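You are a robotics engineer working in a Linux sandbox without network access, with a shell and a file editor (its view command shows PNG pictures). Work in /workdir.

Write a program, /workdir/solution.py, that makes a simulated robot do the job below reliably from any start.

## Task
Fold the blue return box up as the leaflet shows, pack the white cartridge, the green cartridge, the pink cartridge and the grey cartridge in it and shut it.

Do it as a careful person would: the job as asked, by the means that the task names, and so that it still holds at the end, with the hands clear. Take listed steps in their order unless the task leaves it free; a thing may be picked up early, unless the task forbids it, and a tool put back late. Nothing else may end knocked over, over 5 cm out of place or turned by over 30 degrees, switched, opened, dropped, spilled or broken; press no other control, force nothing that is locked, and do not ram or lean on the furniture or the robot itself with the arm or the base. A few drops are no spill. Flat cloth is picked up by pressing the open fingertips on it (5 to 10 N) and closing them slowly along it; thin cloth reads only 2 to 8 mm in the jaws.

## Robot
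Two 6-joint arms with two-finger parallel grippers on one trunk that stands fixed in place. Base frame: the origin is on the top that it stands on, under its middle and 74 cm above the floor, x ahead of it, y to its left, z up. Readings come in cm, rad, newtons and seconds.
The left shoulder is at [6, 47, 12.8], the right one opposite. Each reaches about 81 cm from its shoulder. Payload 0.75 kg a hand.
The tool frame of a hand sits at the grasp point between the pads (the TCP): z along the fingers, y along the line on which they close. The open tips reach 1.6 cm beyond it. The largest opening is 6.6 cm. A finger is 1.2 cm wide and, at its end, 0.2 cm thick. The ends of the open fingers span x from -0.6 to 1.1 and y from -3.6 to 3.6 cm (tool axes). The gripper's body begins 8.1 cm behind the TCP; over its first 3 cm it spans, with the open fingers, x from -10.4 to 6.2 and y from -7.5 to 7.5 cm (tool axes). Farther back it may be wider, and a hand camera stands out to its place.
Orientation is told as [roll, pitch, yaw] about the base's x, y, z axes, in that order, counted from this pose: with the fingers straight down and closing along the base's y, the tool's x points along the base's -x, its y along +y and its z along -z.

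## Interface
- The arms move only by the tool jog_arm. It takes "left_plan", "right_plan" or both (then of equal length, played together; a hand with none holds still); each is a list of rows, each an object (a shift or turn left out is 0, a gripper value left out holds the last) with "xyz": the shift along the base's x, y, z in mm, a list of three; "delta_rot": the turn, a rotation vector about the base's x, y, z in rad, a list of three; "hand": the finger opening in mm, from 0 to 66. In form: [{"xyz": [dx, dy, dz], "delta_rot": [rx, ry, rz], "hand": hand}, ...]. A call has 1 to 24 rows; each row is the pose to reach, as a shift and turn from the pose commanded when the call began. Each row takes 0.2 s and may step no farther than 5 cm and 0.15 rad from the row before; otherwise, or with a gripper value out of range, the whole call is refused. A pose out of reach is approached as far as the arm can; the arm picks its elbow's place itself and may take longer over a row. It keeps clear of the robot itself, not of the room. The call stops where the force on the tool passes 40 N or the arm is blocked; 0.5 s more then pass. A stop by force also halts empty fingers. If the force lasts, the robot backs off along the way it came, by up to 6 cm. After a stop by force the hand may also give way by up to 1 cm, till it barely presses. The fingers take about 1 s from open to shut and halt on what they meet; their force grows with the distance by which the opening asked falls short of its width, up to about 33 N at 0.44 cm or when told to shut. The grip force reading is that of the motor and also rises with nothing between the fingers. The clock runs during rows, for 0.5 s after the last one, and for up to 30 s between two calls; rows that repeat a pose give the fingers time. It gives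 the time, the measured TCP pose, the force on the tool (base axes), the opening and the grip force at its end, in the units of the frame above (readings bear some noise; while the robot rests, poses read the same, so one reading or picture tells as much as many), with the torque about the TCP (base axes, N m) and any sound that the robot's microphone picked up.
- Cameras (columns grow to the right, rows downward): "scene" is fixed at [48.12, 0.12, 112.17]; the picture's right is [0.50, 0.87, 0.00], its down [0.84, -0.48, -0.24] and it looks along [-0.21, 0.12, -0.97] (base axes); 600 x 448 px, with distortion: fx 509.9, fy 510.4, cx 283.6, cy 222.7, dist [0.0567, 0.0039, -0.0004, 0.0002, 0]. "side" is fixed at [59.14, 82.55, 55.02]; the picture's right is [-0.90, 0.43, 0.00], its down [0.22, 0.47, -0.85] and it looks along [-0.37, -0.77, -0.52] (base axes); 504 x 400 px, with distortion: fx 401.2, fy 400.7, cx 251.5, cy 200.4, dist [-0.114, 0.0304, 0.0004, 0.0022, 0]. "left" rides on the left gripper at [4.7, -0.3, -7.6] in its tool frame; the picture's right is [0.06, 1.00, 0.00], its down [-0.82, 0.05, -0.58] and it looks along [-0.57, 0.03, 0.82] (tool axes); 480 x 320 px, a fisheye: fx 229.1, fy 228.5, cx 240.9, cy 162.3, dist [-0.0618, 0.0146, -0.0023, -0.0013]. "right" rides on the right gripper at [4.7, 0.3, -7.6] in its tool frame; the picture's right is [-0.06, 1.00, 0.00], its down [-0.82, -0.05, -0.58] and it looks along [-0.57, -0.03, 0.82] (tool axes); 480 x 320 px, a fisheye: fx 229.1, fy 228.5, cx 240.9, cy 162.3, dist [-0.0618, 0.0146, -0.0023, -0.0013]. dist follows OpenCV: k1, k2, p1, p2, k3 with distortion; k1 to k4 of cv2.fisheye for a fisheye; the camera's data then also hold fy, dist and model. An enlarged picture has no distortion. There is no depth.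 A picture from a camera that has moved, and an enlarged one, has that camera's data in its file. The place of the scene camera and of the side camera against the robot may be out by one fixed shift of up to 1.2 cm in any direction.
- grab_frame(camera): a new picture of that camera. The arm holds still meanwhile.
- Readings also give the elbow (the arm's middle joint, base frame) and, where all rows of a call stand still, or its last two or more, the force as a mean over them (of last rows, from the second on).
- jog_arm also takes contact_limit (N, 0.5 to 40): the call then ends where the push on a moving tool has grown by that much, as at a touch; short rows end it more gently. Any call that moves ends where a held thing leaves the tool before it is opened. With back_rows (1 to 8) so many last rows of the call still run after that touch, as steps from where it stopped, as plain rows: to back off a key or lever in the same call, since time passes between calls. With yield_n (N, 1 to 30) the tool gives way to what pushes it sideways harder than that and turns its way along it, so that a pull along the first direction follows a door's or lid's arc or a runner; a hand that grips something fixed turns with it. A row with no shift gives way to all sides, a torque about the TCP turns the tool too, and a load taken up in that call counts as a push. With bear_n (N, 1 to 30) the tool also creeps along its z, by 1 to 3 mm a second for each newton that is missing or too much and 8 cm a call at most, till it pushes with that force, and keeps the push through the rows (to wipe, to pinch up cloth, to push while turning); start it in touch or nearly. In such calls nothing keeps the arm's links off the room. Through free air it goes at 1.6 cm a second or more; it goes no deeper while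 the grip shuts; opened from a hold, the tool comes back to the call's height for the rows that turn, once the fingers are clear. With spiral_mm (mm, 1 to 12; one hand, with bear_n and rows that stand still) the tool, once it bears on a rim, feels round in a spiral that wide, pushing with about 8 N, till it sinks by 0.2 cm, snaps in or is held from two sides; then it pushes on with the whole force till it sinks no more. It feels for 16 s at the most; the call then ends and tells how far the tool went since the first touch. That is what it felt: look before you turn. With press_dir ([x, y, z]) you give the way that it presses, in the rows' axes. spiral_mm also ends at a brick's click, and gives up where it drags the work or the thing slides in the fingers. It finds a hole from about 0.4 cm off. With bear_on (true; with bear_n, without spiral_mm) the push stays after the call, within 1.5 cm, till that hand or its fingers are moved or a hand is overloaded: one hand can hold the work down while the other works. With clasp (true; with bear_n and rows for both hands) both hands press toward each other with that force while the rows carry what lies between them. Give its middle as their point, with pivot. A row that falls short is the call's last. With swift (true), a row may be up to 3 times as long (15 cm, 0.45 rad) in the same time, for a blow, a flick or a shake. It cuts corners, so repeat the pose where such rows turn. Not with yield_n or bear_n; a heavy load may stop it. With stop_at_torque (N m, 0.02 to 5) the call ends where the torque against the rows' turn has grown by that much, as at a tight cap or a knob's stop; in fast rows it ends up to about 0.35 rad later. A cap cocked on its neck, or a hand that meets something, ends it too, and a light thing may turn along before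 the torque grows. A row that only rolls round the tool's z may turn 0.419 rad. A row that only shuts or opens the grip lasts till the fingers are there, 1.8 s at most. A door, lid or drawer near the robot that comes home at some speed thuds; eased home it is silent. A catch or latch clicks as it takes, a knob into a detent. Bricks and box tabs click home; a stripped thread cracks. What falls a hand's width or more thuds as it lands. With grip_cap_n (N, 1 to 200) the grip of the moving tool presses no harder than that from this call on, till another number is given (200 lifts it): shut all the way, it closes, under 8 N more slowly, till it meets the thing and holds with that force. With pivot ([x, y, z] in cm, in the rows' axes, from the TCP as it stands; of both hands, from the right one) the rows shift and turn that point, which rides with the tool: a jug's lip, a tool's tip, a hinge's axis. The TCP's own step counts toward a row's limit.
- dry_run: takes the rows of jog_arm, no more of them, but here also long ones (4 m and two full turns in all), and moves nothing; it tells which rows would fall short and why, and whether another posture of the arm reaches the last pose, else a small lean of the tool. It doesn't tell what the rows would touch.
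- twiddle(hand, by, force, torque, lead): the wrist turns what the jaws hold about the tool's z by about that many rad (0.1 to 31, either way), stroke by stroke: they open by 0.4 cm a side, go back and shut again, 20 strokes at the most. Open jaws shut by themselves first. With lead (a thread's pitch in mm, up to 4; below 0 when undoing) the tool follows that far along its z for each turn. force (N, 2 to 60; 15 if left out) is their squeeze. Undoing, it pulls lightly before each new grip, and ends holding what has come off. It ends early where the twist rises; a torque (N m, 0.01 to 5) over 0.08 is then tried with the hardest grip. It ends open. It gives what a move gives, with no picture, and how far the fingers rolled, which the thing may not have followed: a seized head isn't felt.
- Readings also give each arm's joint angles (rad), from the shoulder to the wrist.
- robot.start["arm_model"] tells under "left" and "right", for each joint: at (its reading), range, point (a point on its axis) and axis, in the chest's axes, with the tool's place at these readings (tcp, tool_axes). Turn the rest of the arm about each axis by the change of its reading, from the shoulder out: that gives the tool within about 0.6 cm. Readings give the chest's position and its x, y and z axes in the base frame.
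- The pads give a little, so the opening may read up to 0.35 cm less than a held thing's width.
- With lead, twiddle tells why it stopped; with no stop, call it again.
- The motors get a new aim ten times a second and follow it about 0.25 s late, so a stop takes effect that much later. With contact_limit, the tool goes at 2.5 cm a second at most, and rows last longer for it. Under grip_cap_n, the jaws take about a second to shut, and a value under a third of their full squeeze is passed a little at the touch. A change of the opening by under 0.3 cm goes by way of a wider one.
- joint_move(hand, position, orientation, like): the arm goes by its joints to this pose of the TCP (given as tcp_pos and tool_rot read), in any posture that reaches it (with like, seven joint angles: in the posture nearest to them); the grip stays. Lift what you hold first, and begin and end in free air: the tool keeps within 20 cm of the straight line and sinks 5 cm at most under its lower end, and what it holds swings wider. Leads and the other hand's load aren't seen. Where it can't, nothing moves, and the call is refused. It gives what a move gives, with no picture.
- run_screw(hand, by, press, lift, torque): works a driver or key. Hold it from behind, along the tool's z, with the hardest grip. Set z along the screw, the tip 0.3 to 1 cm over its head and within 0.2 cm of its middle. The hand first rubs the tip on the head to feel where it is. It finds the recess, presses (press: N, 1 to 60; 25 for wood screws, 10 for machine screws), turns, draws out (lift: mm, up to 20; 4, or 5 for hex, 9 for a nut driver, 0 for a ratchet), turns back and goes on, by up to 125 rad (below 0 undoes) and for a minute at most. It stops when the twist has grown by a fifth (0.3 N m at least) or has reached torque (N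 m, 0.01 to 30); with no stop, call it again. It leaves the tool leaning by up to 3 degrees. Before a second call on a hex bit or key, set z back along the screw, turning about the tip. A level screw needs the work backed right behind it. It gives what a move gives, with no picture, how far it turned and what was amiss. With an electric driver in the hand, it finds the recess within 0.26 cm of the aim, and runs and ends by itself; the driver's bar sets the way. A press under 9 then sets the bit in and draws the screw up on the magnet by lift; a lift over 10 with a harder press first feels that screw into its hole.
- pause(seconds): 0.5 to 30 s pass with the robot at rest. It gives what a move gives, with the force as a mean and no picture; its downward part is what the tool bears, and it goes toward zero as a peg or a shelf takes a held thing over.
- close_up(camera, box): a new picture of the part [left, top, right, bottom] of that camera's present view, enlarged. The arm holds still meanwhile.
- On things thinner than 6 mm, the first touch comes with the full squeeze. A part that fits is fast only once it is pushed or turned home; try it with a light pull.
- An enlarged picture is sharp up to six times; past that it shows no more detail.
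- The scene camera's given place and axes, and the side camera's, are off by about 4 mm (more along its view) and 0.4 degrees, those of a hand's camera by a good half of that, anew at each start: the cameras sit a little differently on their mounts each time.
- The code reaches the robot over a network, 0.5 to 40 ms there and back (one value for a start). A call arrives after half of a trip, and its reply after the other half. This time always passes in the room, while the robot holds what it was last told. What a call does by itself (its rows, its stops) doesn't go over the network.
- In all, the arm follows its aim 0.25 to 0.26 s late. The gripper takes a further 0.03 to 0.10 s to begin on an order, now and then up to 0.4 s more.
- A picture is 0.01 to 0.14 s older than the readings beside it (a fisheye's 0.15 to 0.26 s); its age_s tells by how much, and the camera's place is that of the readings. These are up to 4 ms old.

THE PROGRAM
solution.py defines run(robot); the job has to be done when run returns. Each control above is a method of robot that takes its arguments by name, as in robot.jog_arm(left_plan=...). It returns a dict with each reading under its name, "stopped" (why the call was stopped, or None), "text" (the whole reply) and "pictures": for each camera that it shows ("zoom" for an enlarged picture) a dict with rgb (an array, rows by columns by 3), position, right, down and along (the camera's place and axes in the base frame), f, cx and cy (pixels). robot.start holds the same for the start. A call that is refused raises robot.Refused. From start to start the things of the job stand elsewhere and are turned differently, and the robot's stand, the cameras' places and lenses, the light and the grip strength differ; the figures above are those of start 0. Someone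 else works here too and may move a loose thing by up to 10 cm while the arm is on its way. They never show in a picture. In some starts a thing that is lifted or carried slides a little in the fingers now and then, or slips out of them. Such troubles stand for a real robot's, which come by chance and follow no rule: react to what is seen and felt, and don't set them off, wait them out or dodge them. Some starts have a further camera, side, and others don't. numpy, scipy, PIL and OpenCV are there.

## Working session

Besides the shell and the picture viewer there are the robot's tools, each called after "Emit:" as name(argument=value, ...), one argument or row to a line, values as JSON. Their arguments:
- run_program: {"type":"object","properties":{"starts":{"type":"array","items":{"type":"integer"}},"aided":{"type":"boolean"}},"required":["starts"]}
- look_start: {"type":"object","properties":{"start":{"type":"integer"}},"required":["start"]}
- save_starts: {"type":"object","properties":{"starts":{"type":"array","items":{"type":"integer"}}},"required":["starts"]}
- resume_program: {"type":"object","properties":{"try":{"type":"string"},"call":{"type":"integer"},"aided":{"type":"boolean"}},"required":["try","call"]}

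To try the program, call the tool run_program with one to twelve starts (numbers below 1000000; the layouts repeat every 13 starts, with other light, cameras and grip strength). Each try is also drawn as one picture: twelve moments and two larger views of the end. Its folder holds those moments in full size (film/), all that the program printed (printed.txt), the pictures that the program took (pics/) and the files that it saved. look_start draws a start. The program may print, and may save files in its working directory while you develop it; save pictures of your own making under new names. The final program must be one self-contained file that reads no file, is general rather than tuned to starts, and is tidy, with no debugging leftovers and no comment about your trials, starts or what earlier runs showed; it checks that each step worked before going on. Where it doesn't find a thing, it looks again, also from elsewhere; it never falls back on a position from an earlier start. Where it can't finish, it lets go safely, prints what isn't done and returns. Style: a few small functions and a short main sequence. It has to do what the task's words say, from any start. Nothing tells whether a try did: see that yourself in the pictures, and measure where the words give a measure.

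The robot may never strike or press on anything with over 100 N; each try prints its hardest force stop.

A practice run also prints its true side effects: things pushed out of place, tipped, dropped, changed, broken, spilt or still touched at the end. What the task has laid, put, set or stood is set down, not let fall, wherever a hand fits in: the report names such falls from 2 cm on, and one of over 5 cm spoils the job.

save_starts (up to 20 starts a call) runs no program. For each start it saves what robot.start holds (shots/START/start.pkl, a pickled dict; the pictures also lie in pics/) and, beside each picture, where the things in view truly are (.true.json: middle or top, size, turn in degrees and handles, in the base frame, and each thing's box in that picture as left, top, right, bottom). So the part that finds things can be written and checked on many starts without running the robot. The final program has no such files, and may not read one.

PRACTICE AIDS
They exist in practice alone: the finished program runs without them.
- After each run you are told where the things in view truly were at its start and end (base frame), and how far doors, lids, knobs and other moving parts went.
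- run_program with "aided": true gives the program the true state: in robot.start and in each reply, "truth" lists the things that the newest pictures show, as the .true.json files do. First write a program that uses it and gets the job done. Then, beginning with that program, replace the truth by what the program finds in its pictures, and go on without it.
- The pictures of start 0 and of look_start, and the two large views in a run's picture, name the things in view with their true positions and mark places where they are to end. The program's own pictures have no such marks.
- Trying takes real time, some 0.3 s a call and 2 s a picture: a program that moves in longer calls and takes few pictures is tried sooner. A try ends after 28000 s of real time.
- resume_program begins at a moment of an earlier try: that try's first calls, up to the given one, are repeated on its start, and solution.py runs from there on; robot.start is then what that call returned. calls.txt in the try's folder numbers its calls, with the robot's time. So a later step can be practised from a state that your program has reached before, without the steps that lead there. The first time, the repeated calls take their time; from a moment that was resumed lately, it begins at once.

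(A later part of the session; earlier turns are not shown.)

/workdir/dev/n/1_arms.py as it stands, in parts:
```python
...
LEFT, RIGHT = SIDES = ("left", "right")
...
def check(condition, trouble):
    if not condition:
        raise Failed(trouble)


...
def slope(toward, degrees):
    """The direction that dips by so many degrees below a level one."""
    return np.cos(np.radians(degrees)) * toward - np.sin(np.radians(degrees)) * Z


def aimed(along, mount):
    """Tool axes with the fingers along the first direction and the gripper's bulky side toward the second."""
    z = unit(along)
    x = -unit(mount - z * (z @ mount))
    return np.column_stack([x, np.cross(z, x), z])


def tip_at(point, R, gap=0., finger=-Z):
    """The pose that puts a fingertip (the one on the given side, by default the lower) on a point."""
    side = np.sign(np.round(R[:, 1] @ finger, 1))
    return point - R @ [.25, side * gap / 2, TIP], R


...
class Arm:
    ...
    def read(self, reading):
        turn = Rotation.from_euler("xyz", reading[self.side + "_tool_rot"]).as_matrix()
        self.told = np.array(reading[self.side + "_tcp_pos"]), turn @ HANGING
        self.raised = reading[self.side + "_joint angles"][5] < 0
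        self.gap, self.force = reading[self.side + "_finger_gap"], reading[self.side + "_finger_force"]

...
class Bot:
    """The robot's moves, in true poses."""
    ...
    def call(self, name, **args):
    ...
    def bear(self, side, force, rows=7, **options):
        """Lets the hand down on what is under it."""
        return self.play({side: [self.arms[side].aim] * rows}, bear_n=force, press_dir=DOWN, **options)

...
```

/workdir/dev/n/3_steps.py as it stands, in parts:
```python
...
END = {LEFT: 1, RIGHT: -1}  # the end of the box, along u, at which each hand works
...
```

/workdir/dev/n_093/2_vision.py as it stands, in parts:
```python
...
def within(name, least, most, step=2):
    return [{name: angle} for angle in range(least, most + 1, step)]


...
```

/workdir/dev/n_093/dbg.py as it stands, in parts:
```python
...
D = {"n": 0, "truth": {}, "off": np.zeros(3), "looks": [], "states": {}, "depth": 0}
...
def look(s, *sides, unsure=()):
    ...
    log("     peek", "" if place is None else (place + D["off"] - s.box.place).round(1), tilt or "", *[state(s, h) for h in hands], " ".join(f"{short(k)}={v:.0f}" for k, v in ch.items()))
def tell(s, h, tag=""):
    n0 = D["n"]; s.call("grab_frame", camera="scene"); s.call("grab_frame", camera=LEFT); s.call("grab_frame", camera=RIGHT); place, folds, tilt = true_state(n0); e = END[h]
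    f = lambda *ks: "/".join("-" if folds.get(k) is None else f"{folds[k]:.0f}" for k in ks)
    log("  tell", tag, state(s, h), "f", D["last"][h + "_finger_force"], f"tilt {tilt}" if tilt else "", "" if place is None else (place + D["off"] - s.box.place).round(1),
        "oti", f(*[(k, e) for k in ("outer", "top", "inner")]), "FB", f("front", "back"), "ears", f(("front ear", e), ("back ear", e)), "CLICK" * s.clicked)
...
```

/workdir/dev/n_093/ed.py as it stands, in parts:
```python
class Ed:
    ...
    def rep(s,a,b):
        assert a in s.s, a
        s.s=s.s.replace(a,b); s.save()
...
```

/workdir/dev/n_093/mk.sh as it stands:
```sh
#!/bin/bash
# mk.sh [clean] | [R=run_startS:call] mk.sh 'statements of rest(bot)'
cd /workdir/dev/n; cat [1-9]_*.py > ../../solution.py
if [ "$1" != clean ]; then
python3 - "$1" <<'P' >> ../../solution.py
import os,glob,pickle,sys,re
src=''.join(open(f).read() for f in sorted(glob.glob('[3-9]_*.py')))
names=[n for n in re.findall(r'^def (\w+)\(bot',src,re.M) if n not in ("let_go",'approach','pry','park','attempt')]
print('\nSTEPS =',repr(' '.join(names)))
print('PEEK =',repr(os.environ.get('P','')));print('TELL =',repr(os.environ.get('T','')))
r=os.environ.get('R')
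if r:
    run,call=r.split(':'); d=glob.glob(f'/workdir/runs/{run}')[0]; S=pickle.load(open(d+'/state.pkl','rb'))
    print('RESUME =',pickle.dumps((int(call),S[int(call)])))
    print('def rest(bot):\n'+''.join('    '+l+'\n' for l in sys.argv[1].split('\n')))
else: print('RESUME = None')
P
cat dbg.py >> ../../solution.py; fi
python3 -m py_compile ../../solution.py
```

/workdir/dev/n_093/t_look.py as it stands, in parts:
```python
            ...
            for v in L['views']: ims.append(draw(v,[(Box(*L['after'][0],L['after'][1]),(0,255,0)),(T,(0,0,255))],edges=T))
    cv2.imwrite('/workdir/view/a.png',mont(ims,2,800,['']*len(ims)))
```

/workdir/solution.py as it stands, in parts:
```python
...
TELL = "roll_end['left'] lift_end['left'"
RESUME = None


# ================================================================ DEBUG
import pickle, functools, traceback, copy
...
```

```bash
cd /workdir/dev/n; cat 2_vision.py
```

```text
# ---------------------------------------------------------------- the box

CARD = .3


def box_panels():
    """name -> (parent, a point on the crease, the direction away from it, outline), all in the flat blank."""
    def mirrored(half):
        return half + [(-u, v) for u, v in reversed(half)]
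    panels = {
        "base": (None, (0, 0), (1, 0), mirrored([(10.8, -6.65), (10.8, 6.65)])),
        "front": ("base", (0, -6.65), (0, -1),
                  mirrored([(.4, -12), (.85, -12.35), (1.1, -13.03), (10.6, -13.03), (10.6, -6.65)])),
        "back": ("base", (0, 6.65), (0, 1), mirrored([(10.6, 6.65), (10.6, 13.03)])),
        "lid": ("back", (0, 13.03), (0, 1), mirrored([(9.85, 13.03), (9.85, 26.05)])),
        "tuck": ("lid", (0, 26), (0, 1), mirrored([(9.45, 26), (9.4, 30), (8.85, 31.25), (7.5, 31.8)]))}
    ear = [(10.47, 7), (16.45, 7), (16.83, 7.35), (16.83, 11.2), (14.37, 12.56), (10.47, 12.84)]
    wing = [(9.73, 13.27), (10.7, 13.4), (11.6, 13.8), (12.95, 15), (14.15, 16.8), (15.2, 18.8), (15.2, 23.5),
            (9.73, 25.4)]
    for end in (1, -1):
        for name, parent, crease, outline in (
                ("outer", "base", 10.8, [(10.8, -6.83), (17.2, -6.83), (17.2, 6.83), (10.8, 6.83)]),
                ("top", ("outer", end), 17.13, [(17.13, -6.4), (17.77, -6.4), (17.77, 6.4), (17.13, 6.4)]),
                ("inner", ("top", end), 17.77, [(17.77, -6.4), (24.05, -6.1), (24.05, 6.1), (17.77, 6.4)]),
                ("back ear", "back", 10.47, ear),
                ("front ear", "front", 10.47, [(u, -v) for u, v in ear]),
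                ("wing", "lid", 9.73, wing)):
            panels[name, end] = parent, (end * crease, 0), (end, 0), [(end * u, v) for u, v in outline]
    return panels


PANELS = box_panels()
STENCILS = np.array([cv2.fillPoly(np.zeros((700, 700), np.uint8), [np.int32(np.round((np.array(outline) + 35) * 10))], 1)
                     for *_, outline in PANELS.values()])


def on_panel(index, points):
    """Whether points of the flat blank lie on the panels with these numbers."""
    cell = np.clip(np.round((points[..., :2] + 35) * 10), 0, 699).astype(int)
    return STENCILS[index, cell[..., 1], cell[..., 0]] > 0


def rim_points():
    """Points round every panel of the flat blank: panel's number, place, outward direction, whether on a cut edge."""
    rows = []
    for index, (*_, outline) in enumerate(PANELS.values()):
        corners = np.array(outline, np.float32)
        way = np.sign(cv2.contourArea(corners, True))
        for a, b in zip(corners, np.roll(corners, -1, 0)):
            count = max(1, int(np.linalg.norm(b - a) / .4))
            out = way * unit([b[1] - a[1], a[0] - b[0], 0])
            rows += [(index, [*a + (b - a) * (k + .5) / count, CARD / 2], out) for k in range(count)]
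    index, points, out = map(np.array, zip(*rows))
    return index, points, out, ~on_panel(np.arange(len(PANELS))[:, None], points + .12 * out).any(0)


RIM_PANEL, RIM, RIM_OUT, RIM_CUT = rim_points()


class Box:
    """Where the box lies (u runs along its length, v toward its lid) and by how many degrees its panels are folded."""

    def __init__(self, x, y, yaw, folds=None):
        self.place, self.folds = np.array([x, y, yaw], float), dict(folds or {})
        self.R, self.origin = rot(Z * np.radians(yaw)), np.array([x, y, 0.])
        self.U, self.V = self.R[:, 0], self.R[:, 1]

    def __call__(self, u, v, z):
        return self.origin + self.R @ [u, v, z]

    def folded(self, folds):
        return Box(*self.place, self.folds | folds)

    def frames(self):
        """For every panel, the turn and shift that take it from the flat blank to where it is."""
        frames = {None: (self.R, self.origin)}
        turns = rot([np.radians(self.folds.get(name, 0)) * np.array([away[1], -away[0], 0])
                     for name, (_, _, away, _) in PANELS.items()])
        for (name, (parent, crease, *_)), turn in zip(PANELS.items(), turns):
            (R, t), crease = frames[parent], np.array([*crease, CARD / 2])
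            frames[name] = R @ turn, t + R @ (crease - turn @ crease)
        return [np.array(part) for part in zip(*map(frames.get, PANELS))]

    def rim(self):
        """The rim points, their outward directions and the normals of their panels."""
        R, t = (part[RIM_PANEL] for part in self.frames())
        return np.einsum("nij,nj->ni", R, RIM) + t, np.einsum("nij,nj->ni", R, RIM_OUT), R[:, :, 2]

    def depth(self, eye, points):
        """How far from the eye the lines of sight through these points meet the card."""
        R, t = self.frames()
        start, rays = np.einsum("kji,kj->ki", R, eye - t)[:, None], unit(points - eye) @ R
        far = (CARD / 2 - start[..., 2]) / (rays[..., 2] + 1e-9)
        met = (far > 0) & on_panel(np.arange(len(PANELS))[:, None], start + far[..., None] * rays)
        return np.where(met, far, np.inf).min(0)


def apart(a, b):
    """How far the ends of the box travel between two places."""
    return np.linalg.norm((a.place - b.place) * [1, 1, .2])


# ---------------------------------------------------------------- seeing

class View:
    """A picture with its camera's place."""

    def __init__(self, picture, pose=None):
        self.picture = picture
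        self.eye, self.axes = pose or (np.array(picture["position"]),
                                       np.column_stack([picture[key] for key in ("right", "down", "along")]))

    def pixels(self, points):
        x, y, z = np.moveaxis((points - self.eye) @ self.axes, -1, 0)
        lens, k = self.picture, self.picture.get("dist")
        if lens.get("model") == "fisheye":
            angle = np.arctan2(np.hypot(x, y), z)
            scale = angle * np.polyval([*k[::-1], 1], np.minimum(angle, 1.5)**2) / (np.hypot(x, y) + 1e-9)
        else:
            scale = 1 / np.maximum(z, .001)
            if k is not None:
                scale = scale * np.polyval([k[4], k[1], k[0], 1], np.minimum((x * x + y * y) * scale**2, 1))
        return np.stack([lens["f"] * x * scale + lens["cx"], lens.get("fy", lens["f"]) * y * scale + lens["cy"]], -1)

    def colours(self, points):
        """The colours at a table of points; black outside the picture."""
        return cv2.remap(np.float32(self.picture["rgb"]), np.float32(self.pixels(points)), None, cv2.INTER_LINEAR)

    def bare(self, points):
        """Whether the bright table shows all round these points."""
        shown = cv2.remap(self.bright, np.float32(self.pixels(points[None])), None, cv2.INTER_NEAREST)[0]
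        return (shown > 0) & (unit(points - self.eye) @ self.axes[:, 2] > .4)

    @cached_property
    def bright(self):
        rgb = np.float32(self.picture["rgb"])
        bright = (blueness(rgb) < .1) & (rgb[..., 0] > .7 * np.percentile(rgb[..., 0], 90))
        return cv2.erode(np.uint8(bright), np.ones((13, 13)))


def blueness(rgb):
    return (rgb[..., 2] - rgb[..., 0]) / (rgb[..., 2] + rgb[..., 0] + 12)


def find_edges(view, box, reach, among=True):
    """Looks for the end of the blue near the rim points where it should show.

    Returns their numbers, their shifts to the face in view, and the planes of sight through the edges found."""
    points, out, normal = box.rim()
    face = normal * np.sign(((view.eye - points) * normal).sum(1))[:, None]
    points = points + CARD / 2 * face
    far, sight = np.linalg.norm(points - view.eye, axis=1), unit(points - view.eye)
    across = unit(np.cross(sight, np.cross(out, normal)))
    cut_shows = RIM_CUT & ((out * sight).sum(1) < -.3)
    across *= np.sign((across * (out - face * cut_shows[:, None])).sum(1))[:, None]
    behind = box.depth(view.eye, points + .5 * across) - far
    shows = among & (box.depth(view.eye, points) > far - .1) & (np.isinf(behind) | cut_shows & (behind > 1))
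    index = np.nonzero(shows & (sight @ view.axes[:, 2] > .4) & (far > 4))[0]
    if not len(index):
        return index, np.zeros((0, 3)), np.zeros((0, 3))
    points, across, along = points[index], across[index], np.cross(out, normal)[index]
    step = np.maximum(.5 * far[index] / view.picture["f"], .04)[:, None]
    at = np.arange(-int(reach / step.min()) - 5, int(reach / step.min()) + 17) * step
    rgb = sum(view.colours((points + k * along)[:, None] + at[..., None] * across[:, None]) for k in (-.15, 0, .15)) / 3
    blue, excess, at = blueness(rgb), rgb[..., 2] - rgb[..., 0], at[:, 4:-4]
    beyond = np.where(np.isinf(behind[index, None]), maximum_filter1d(blue, 11, origin=-5), blue)
    ends = (blue[:, :-8] > .2) & (beyond[:, 8:] < .12) & (rgb[:, 8:, 0] > np.maximum(rgb[:, :-8, 0] + 10, 55))
    drop = (excess[:, 2:-6] - excess[:, 6:-2]) * ends * (np.abs(at) <= reach)
    best = (drop * (1 - .5 * np.abs(at) / reach)).argmax(1)[:, None]
    peak = np.take_along_axis(drop, best, 1)
    weight = np.maximum(drop - peak / 2, 0) * (np.abs(np.arange(drop.shape[1]) - best) < 4)
    edge = points + ((weight * at).sum(1) / (weight.sum(1) + 1e-9))[:, None] * across
    planes = unit(np.cross(edge - view.eye, along)) @ view.axes / (.07 + step)
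    found = peak[:, 0] > 8
    return index[found], CARD / 2 * face[index[found]], planes[found]


def fit(world, start, spread, reaches):
    """Adjusts numbers till the box and views made of them by world() agree; returns them and how many points do."""
    values = start = np.array(start, float)
    for reach in reaches:
        box, views = world(values)
        edges, soft = [find_edges(view, box, reach) for view in views], max(1, 2 * reach)

        def misfit(trial):
            box, views = world(trial)
            rim = box.rim()[0]
            off = np.concatenate([(((rim[index] + face - view.eye) @ view.axes) * planes).sum(1)
                                  for view, (index, face, planes) in zip(views, edges)])
            return np.r_[np.sign(off) * soft * np.sqrt(np.log1p((off / soft)**2)), (trial - start) / spread]
        result = least_squares(misfit, values, x_scale=spread, max_nfev=10)
        values = result.x
    return values, int((np.abs(result.fun[:-len(start)]) < 1.1).sum())


def track(views, box):
    """The box's place and folds, from a near guess."""
    def world(values):
        return Box(*values[:3], dict(zip(box.folds, values[3:]))), views
    return world(fit(world, [*box.place, *box.folds.values()], [2, 2, 6] + [4] * len(box.folds), (1.6, .8, .4))[0])[0]


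def level_grid(middle, half, cell, height):
    """A table of points on a level square."""
    steps = np.arange(-half, half, cell)
    return np.stack(np.broadcast_arrays(middle[0] + steps[:, None], middle[1] + steps, height), -1)


def search(view, box, turns):
    """The box's rough place anywhere on the table, from its silhouette, trying these turns from its last yaw."""
    grid = level_grid((25, 0), 60, .5, CARD)
    rgb = view.colours(grid)
    seen = np.float32(np.where(blueness(rgb) > .22, 1, np.where(rgb[..., 0] > 90, -1, -.1)))
    best = (-np.inf,)
    for turn in turns:
        points = Box(*box.place + [0, 0, turn], box.folds).rim()[0] - view.eye
        cells = (view.eye - points * view.eye[2] / points[:, 2:] - box.origin)[:, 1::-1] / .5 + 70
        shape = np.zeros((141, 141), np.float32)
        for index in range(len(PANELS)):
            cv2.fillPoly(shape, [np.int32(np.round(cells[RIM_PANEL == index]))], 1)
        score = cv2.matchTemplate(seen, 2 * shape - cv2.dilate(shape, np.ones((9, 9))), cv2.TM_CCORR)
        i, j = np.unravel_index(score.argmax(), score.shape)
        best = max(best, (score[i, j] / shape.sum(), *grid[i + 70, j + 70, :2], box.place[2] + turn))
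    return Box(*best[1:], box.folds)


def support(views, box):
    """How many separate bits of the views' edges this box accounts for, less those of its rim that lie on bare table."""
    def bits(view, points):
        return len(np.unique(np.round(unit(points - view.eye) * np.linalg.norm(view.eye - box.origin) / .7), axis=0))
    rim = box.rim()[0]
    return sum(bits(view, rim[find_edges(view, box, .25)[0]]) - bits(view, rim[view.bare(rim)]) / 2 for view in views)


SEEN = 45  # the least support for a box that is really there


def within(name, least, most, step=2):
    return [{name: angle} for angle in range(least, most + 1, step)]


def measure(views, expected, unsure):
    """The box in these views, the last of which shows all of it. Of each list of unsure folds, the best is taken."""
    def refined(box):
        for choices in unsure:
            box = max(map(box.folded, choices), key=partial(support, views))
        return track(views, box) if unsure else box
    near, rough = track(views, expected), search(views[-1], expected, range(-32, 33, 4))
    if np.abs(rough.place - near.place).max() < 2:
        return refined(near)
    return max(refined(near), refined(track(views, rough)), key=partial(support, views))


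CELL, CARTRIDGE_TOP, SLIT_PITCH = .08, 2.5, .46
Cartridge = namedtuple("Cartridge", "top along colour score")


def smoothed(image):
    return cv2.GaussianBlur(image, (0, 0), .2 / CELL)


def grille(degrees):
    """A cartridge's top with its eight dark slits, and the part of that picture that it fills."""
    along, across, _ = np.moveaxis(level_grid((0, 0), 30.5 * CELL, CELL, 0) @ rot(Z * np.radians(degrees)), -1, 0)
    slits = (np.abs(along) < 4 * SLIT_PITCH) * (np.abs(across) < .9) * (.7 - np.cos(2 * np.pi * along / SLIT_PITCH))
    return np.float32(smoothed(slits) - slits), np.float32((along / 2.1)**4 + (across / 1.2)**4 < 1)


def find_cartridges(view, middle, half):
    """The cartridges that lie within a square of the table."""
    grid = level_grid(middle, half + 2.5, CELL, CARTRIDGE_TOP)
    rgb = view.colours(grid)
    grey, turns, scores = 100 * rgb.mean(2) / (smoothed(rgb.mean(2)) + 10) - 90, np.arange(0, 180, 6), []
    for pattern, mask in map(grille, turns):
        pattern = mask * (pattern - pattern[mask > 0].mean())
        match, total, squares = (cv2.matchTemplate(image, part, cv2.TM_CCORR)
                                 for image, part in ((grey, pattern), (grey, mask), (grey**2, mask)))
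        scores.append(match / np.linalg.norm(pattern) / np.sqrt(squares - total**2 / mask.sum() + 4 * mask.sum()))
    scores, found = np.array(scores), []
    best = scores.max(0)
    while best.max() > .55:
        i, j = np.unravel_index(best.argmax(), best.shape)
        weights = np.maximum(scores[:, i, j] - .7 * best[i, j], 0)
        turn = np.angle(weights @ np.exp(2j * np.radians(turns))) / 2
        found.append(Cartridge(grid[i + 30, j + 30], rot(Z * turn)[:, 0],
                               np.percentile(rgb[i + 16:i + 45, j + 16:j + 45], 70, (0, 1)), best[i, j]))
        cv2.circle(best, (int(j), int(i)), int(2.8 / CELL), 0, -1)
    return found


def on_hand(picture, told, twists, errors):
    """The view of a hand's camera, given the pose read, its joints' twists and the arm's errors."""
    view, (p, R) = View(picture), twisted(told, twists @ errors[:6] + np.r_[errors[6:9], 0, 0, 0])
    eye = p + R @ ((view.eye - told[0]) @ told[1] + errors[9:12])
    return View(picture, (eye, R @ rot(errors[12:]) @ told[1].T @ view.axes))


ERROR_SPREAD = np.r_[[.04] * 6, [1.] * 3, [.3] * 3, [.005] * 3]


def arm_errors(shots, box):
    """An arm's errors, from its camera's shots of the flat blank."""
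    return fit(lambda errors: (box, [on_hand(*shot, errors) for shot in shots]), np.zeros(15), ERROR_SPREAD,
               (4, 2.5, 1.2, .6, .3))


class Worker(Bot):
    """The robot with its eyes, and what it knows of the box."""

    def __init__(self, robot):
        super().__init__(robot)
        self.box, self.scene_rise = None, 0.

    def scene_view(self, points=None, margin=0):
        """The scene camera's view, enlarged round these points if any are given."""
        if points is None:
            self.scene = picture = self.call("grab_frame", camera="scene")["pictures"]["scene"]
        else:
            pixels = View(self.scene).pixels(np.vstack([points + margin * way for way in (X, -X, Y, -Y)]))
            size = self.scene["rgb"].shape[1::-1]
            box = np.r_[np.clip(pixels.min(0), 0, np.subtract(size, 40)), np.clip(pixels.max(0), 40, size)]
            picture = self.call("close_up", camera="scene", box=box.astype(int).tolist())["pictures"]["zoom"]
        view = View(picture)
        return View(picture, (view.eye + self.scene_rise * Z, view.axes))

    def shot(self, side):
        """A hand camera's picture, with the pose read and the joints' twists."""
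        arm = self.arms[side]
        self.call("pause", seconds=.5)
        return self.call("grab_frame", camera=side)["pictures"][side], arm.told, joints(side, arm.told, arm.raised)[1]

    def hand_view(self, side):
        return on_hand(*self.shot(side), self.arms[side].errors)

    def expect(self, folds):
        self.box = self.box.folded(folds)

    def look(self, *sides, unsure=()):
        """Measures the box's place anew, and the folds of the unsure panels; returns how far it has moved."""
        near = [self.hand_view(side) for side in sides]
        for margin in 7, 20:
            views = near + [self.scene_view(self.box.rim()[0], margin)]
            box = measure(views, self.box, unsure)
            if support(views, box) > SEEN:
                break
        else:
            raise Failed("the box is not in sight")
        moved = apart(box, self.box)
        self.box = Box(*box.place, self.box.folds | {name: box.folds[name] for choices in unsure for name in choices[0]})
        return moved
```

```bash
cd /workdir/runs/099_start58; ls; ls pics | wc -l; grep -n "" calls.txt | sed -n 318,340p | cut -c1-140; ls pics | grep png | sed -n 95,140p | tr '\n' ' '; cat pics/334_left.json | head -30 | tr -d '\n ' | cut -c1-400
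```

```text
calls.txt
film
film.png
log.txt
looks.pkl
pics
printed.txt
solution.py
state.pkl
446
318:318 434.6 s pause
319:319 434.6 s grab_frame
320:320 434.6 s close_up
321:321 436.0 s jog_arm
322:322 436.9 s jog_arm
323:323 437.9 s jog_arm
324:324 438.8 s jog_arm
325:325 439.7 s jog_arm
326:326 442.4 s jog_arm
327:327 442.4 s grab_frame
328:328 442.4 s grab_frame
329:329 442.4 s grab_frame
330:330 447.8 s jog_arm
331:331 447.8 s grab_frame
332:332 447.8 s grab_frame
333:333 447.8 s grab_frame
334:334 450.9 s jog_arm
335:335 450.9 s grab_frame
336:336 450.9 s grab_frame
337:337 450.9 s grab_frame
338:338 451.9 s pause
339:339 451.9 s grab_frame
340:340 451.9 s close_up
373_right.png 375_scene.png 376_left.png 377_right.png 379_left.png 380_zoom.png 382_zoom.png 384_scene.png 385_left.png 386_right.png 390_left.png 391_zoom.png 393_scene.png 394_left.png 395_right.png 397_scene.png 398_left.png 399_right.png 401_scene.png 402_left.png 403_right.png 405_scene.png 406_left.png 407_right.png 410_scene.png 411_left.png 412_right.png 414_scene.png 415_left.png 416_right.png 418_scene.png 419_left.png 420_right.png 422_left.png 423_zoom.png 425_zoom.png 427_scene.png 428_left.png 429_right.png 433_left.png 434_zoom.png 436_scene.png 437_left.png 438_right.png 440_scene.png 441_left.png {"position":[26.92,10.84,18.36],"right":[0.0006,0.9987,0.0523],"down":[0.7631,-0.0342,0.6453],"along":[0.6462,0.0395,-0.7622],"f":229.1,"cx":240.9,"cy":162.3,"fy":228.5,"dist":[-0.0618,0.0146,-0.0023,-0.0013],"model":"fisheye","age_s":0.19}
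```

```bash
cd /workdir/runs; for s in 61 64 65; do ls 098_start$s/pics | grep png | tr '\n' ' ' | cut -c700-2000; echo; done; ls 098_start61/film
```

```text
 222_zoom.png 229_left.png 230_zoom.png 241_left.png 242_zoom.png 246_zoom.png 249_zoom.png 254_zoom.png 262_left.png 263_zoom.png 267_zoom.png 270_zoom.png 275_right.png 276_zoom.png 281_right.png 282_zoom.png 293_zoom.png 299_zoom.png 303_left.png 304_zoom.png 317_left.png 318_zoom.png 320_zoom.png 324_left.png 325_zoom.png 335_left.png 336_zoom.png 338_zoom.png 342_left.png 343_zoom.png 353_left.png 354_zoom.png 365_left.png 366_zoom.png 368_zoom.png 375_left.png 376_zoom.png 391_left.png 392_zoom.png 404_left.png 405_zoom.png 407_zoom.png 415_left.png 416_zoom.png 432_left.png 433_zoom.png 

 219_zoom.png 226_left.png 227_zoom.png 236_left.png 237_zoom.png 241_zoom.png 244_zoom.png 250_zoom.png 255_left.png 256_zoom.png 260_zoom.png 264_zoom.png 270_right.png 271_zoom.png 277_right.png 278_zoom.png 289_zoom.png 294_zoom.png 301_left.png 302_zoom.png 317_left.png 318_zoom.png 320_zoom.png 327_left.png 328_zoom.png 339_left.png 340_zoom.png 342_zoom.png 349_left.png 350_zoom.png 372_left.png 373_zoom.png 375_zoom.png 382_left.png 383_zoom.png 398_left.png 399_zoom.png 401_zoom.png 408_left.png 409_zoom.png 424_left.png 425_zoom.png 

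 224_zoom.png 229_left.png 230_zoom.png 240_left.png 241_zoom.png 245_zoom.png 248_zoom.png 253_zoom.png 261_left.png 262_zoom.png 266_zoom.png 269_zoom.png 277_right.png 278_zoom.png 284_right.png 285_zoom.png 293_zoom.png 299_zoom.png 305_left.png 306_zoom.png 320_left.png 321_zoom.png 336_left.png 337_zoom.png 339_zoom.png 346_left.png 347_zoom.png 357_left.png 358_zoom.png 361_zoom.png 368_left.png 369_zoom.png 390_left.png 391_zoom.png 393_zoom.png 401_left.png 402_zoom.png 423_left.png 424_zoom.png 426_zoom.png 430_left.png 431_zoom.png 452_left.png 453_zoom.png 

00_0s.png
01_18s.png
02_53s.png
03_77s.png
04_100s.png
05_128s.png
06_184s.png
07_231s.png
08_300s.png
09_377s.png
10_520s.png
11_592s.png
```

```bash
cd /workdir/runs; cat > /workdir/dev/n/t_mont.py <<'E'
import sys,cv2,numpy as np
rows=[]
for arg in sys.argv[1:]:
    run,names=arg.split(':')
    ims=[]
    for n in names.split(','):
        import glob
        f=glob.glob(f'/workdir/runs/{run}/pics/{n}_*.png')[0]
        im=cv2.imread(f); s=min(380/im.shape[1],300/im.shape[0]); im=cv2.resize(im,None,fx=s,fy=s,interpolation=cv2.INTER_AREA)
        c=np.zeros((300,380,3),np.uint8); c[:im.shape[0],:im.shape[1]]=im; cv2.putText(c,run[-2:]+':'+n,(5,20),0,.6,(0,0,255),2); ims.append(c)
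    rows.append(np.hstack(ims))
cv2.imwrite('/workdir/view/a.png',np.vstack(rows))
E
python3 /workdir/dev/n/t_mont.py 098_start61:325,335,336,353,354 098_start64:328,339,340,372,373 098_start65:321,336,337,357,358
```

```text
(no output)
```

View /workdir/view/a.png

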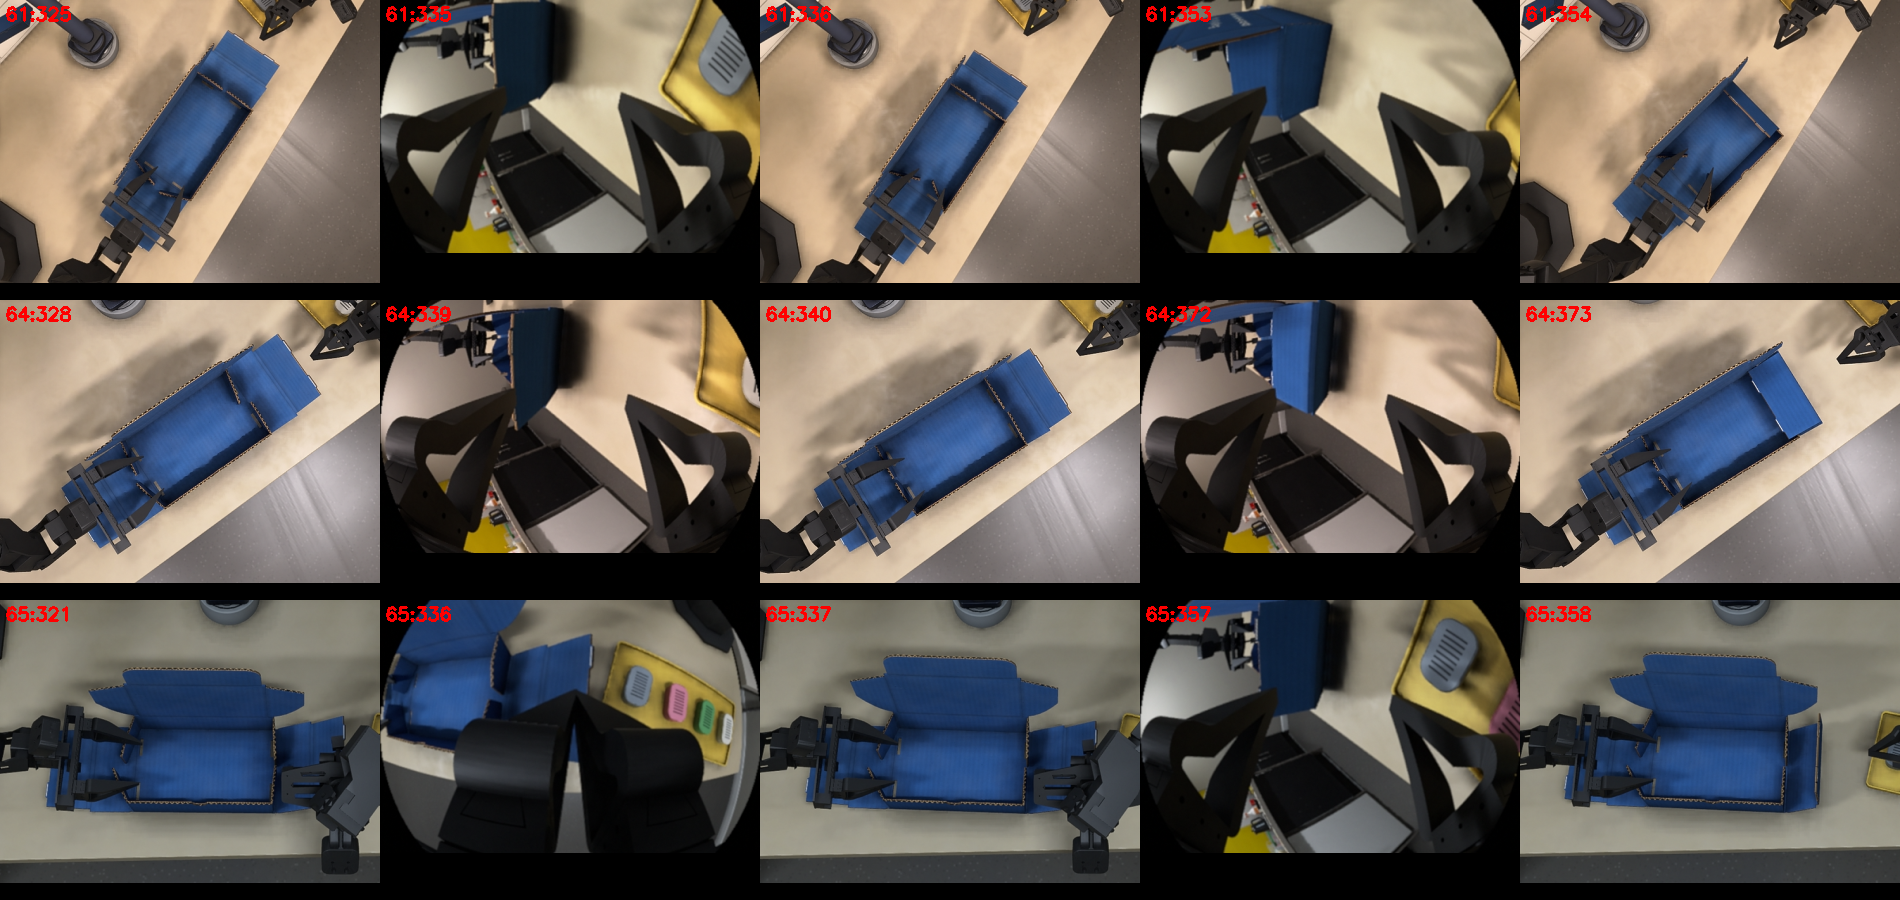

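```bash
cd /workdir/dev/n; cp -r /workdir/dev/n /workdir/dev/n_098
python3 - <<'E'
from ed import Ed
e=Ed('3_')
e.rep("return tip_at(box(END[side] * u, -.5, z), aimed(slope(-outward, dip) + skew","return tip_at(box(END[side] * u, -1.5, z), aimed(slope(-outward, dip) + skew")
e.rep("under = 22.2, 3  #","under = 21.7, 4.6  #")
e.rep("(19, 1, dip), *arc","(18.5, 2.3, dip), *arc")
e.rep("bot.bear(RIGHT, 7, bear_on=True)\n    bot.look(unsure=[within(\"back\", 60, 94)])","bot.bear(RIGHT, 14, bear_on=True)\n    bot.look(unsure=[within(\"back\", 60, 94)])")
e.rep("dip=40, over=(7, 9)","dip=40, over=(7.3, 8.6)")
E
cat ed.py; grep -n "21.7\|18.5, 2.3\|RIGHT, 14\|7.3, 8.6\|-1.5, z" 3_steps.py
python3 - <<'E'
import re
s=open('/workdir/dev/n/dbg.py').read()
s=s.replace('''def tell(s, h, tag=""):
    n0 = D["n"]; s.call("grab_frame", camera="scene"); s.call("grab_frame", camera=LEFT); s.call("grab_frame", camera=RIGHT);''','''def tell(s, h, tag=""):
    n0 = D["n"]; s.call("grab_frame", camera="scene"); s.call("grab_frame", camera=h);''')
s+='''
_follow = Bot.follow
def follow_(s, side, keys, pose):
    if not any(D.get("step", "").startswith(x) for x in TELL.split()) or len(keys) < 5: return _follow(s, side, keys, pose)
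    for part in (keys[:2], keys[1:4], keys[3:6], keys[5:]):
        if len(part) > 1 and (r := _follow(s, side, part, pose)): return r
Bot.follow = follow_
if STOP: globals()[STOP] = lambda bot: check(False, "stop")
'''
open('/workdir/dev/n/dbg.py','w').write(s)
s=open('/workdir/dev/n/mk.sh').read()
s=s.replace("print('PEEK =',","print('STOP =',repr(os.environ.get('STOP','')));print('PEEK =',")
open('/workdir/dev/n/mk.sh','w').write(s)
E
STOP=pack T="roll_end['left'] lift_end['left']" ./mk.sh
```

```text
class Ed:
    def __init__(s,n): import glob; s.p=glob.glob(f'/workdir/dev/n/{n}*.py')[0]; s.s=open(s.p).read()
    def rep(s,a,b):
        assert a in s.s, a
        s.s=s.s.replace(a,b); s.save()
    def fn(s,name,text):
        import re
        m=re.search(r'^def '+name+r'\(.*?(?=\n\n\n\S|\Z)',s.s,re.S|re.M); assert m,name
        s.s=s.s[:m.start()]+text.strip('\n')+s.s[m.end():]; s.save()
    def save(s): open(s.p,'w').write(s.s.rstrip('\n')+'\n')
294:    return tip_at(box(END[side] * u, -1.5, z), aimed(slope(-outward, dip) + skew, -box.V), gap, outward - Z)
325:def lift_end(bot, side, dip=40, over=(7.3, 8.6)):
334:    under = 21.7, 4.6  # a flat flap's edge would stick on the pad, so it is raised before the finger slides under it
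339:    for keys in [(*under, dip), (18.5, 2.3, dip), *arc, (*over, 36)], [(*over, 36), (12, 9.3, 36), (21, 9, 36), (27, 7, 36)]:
356:    bot.bear(RIGHT, 14, bear_on=True)
687:    box = approach(bot, RIGHT, lambda box: on_end(box, RIGHT, 14, -3.5, 8.5), 0, via=4 * Z - 3 * Y)
```

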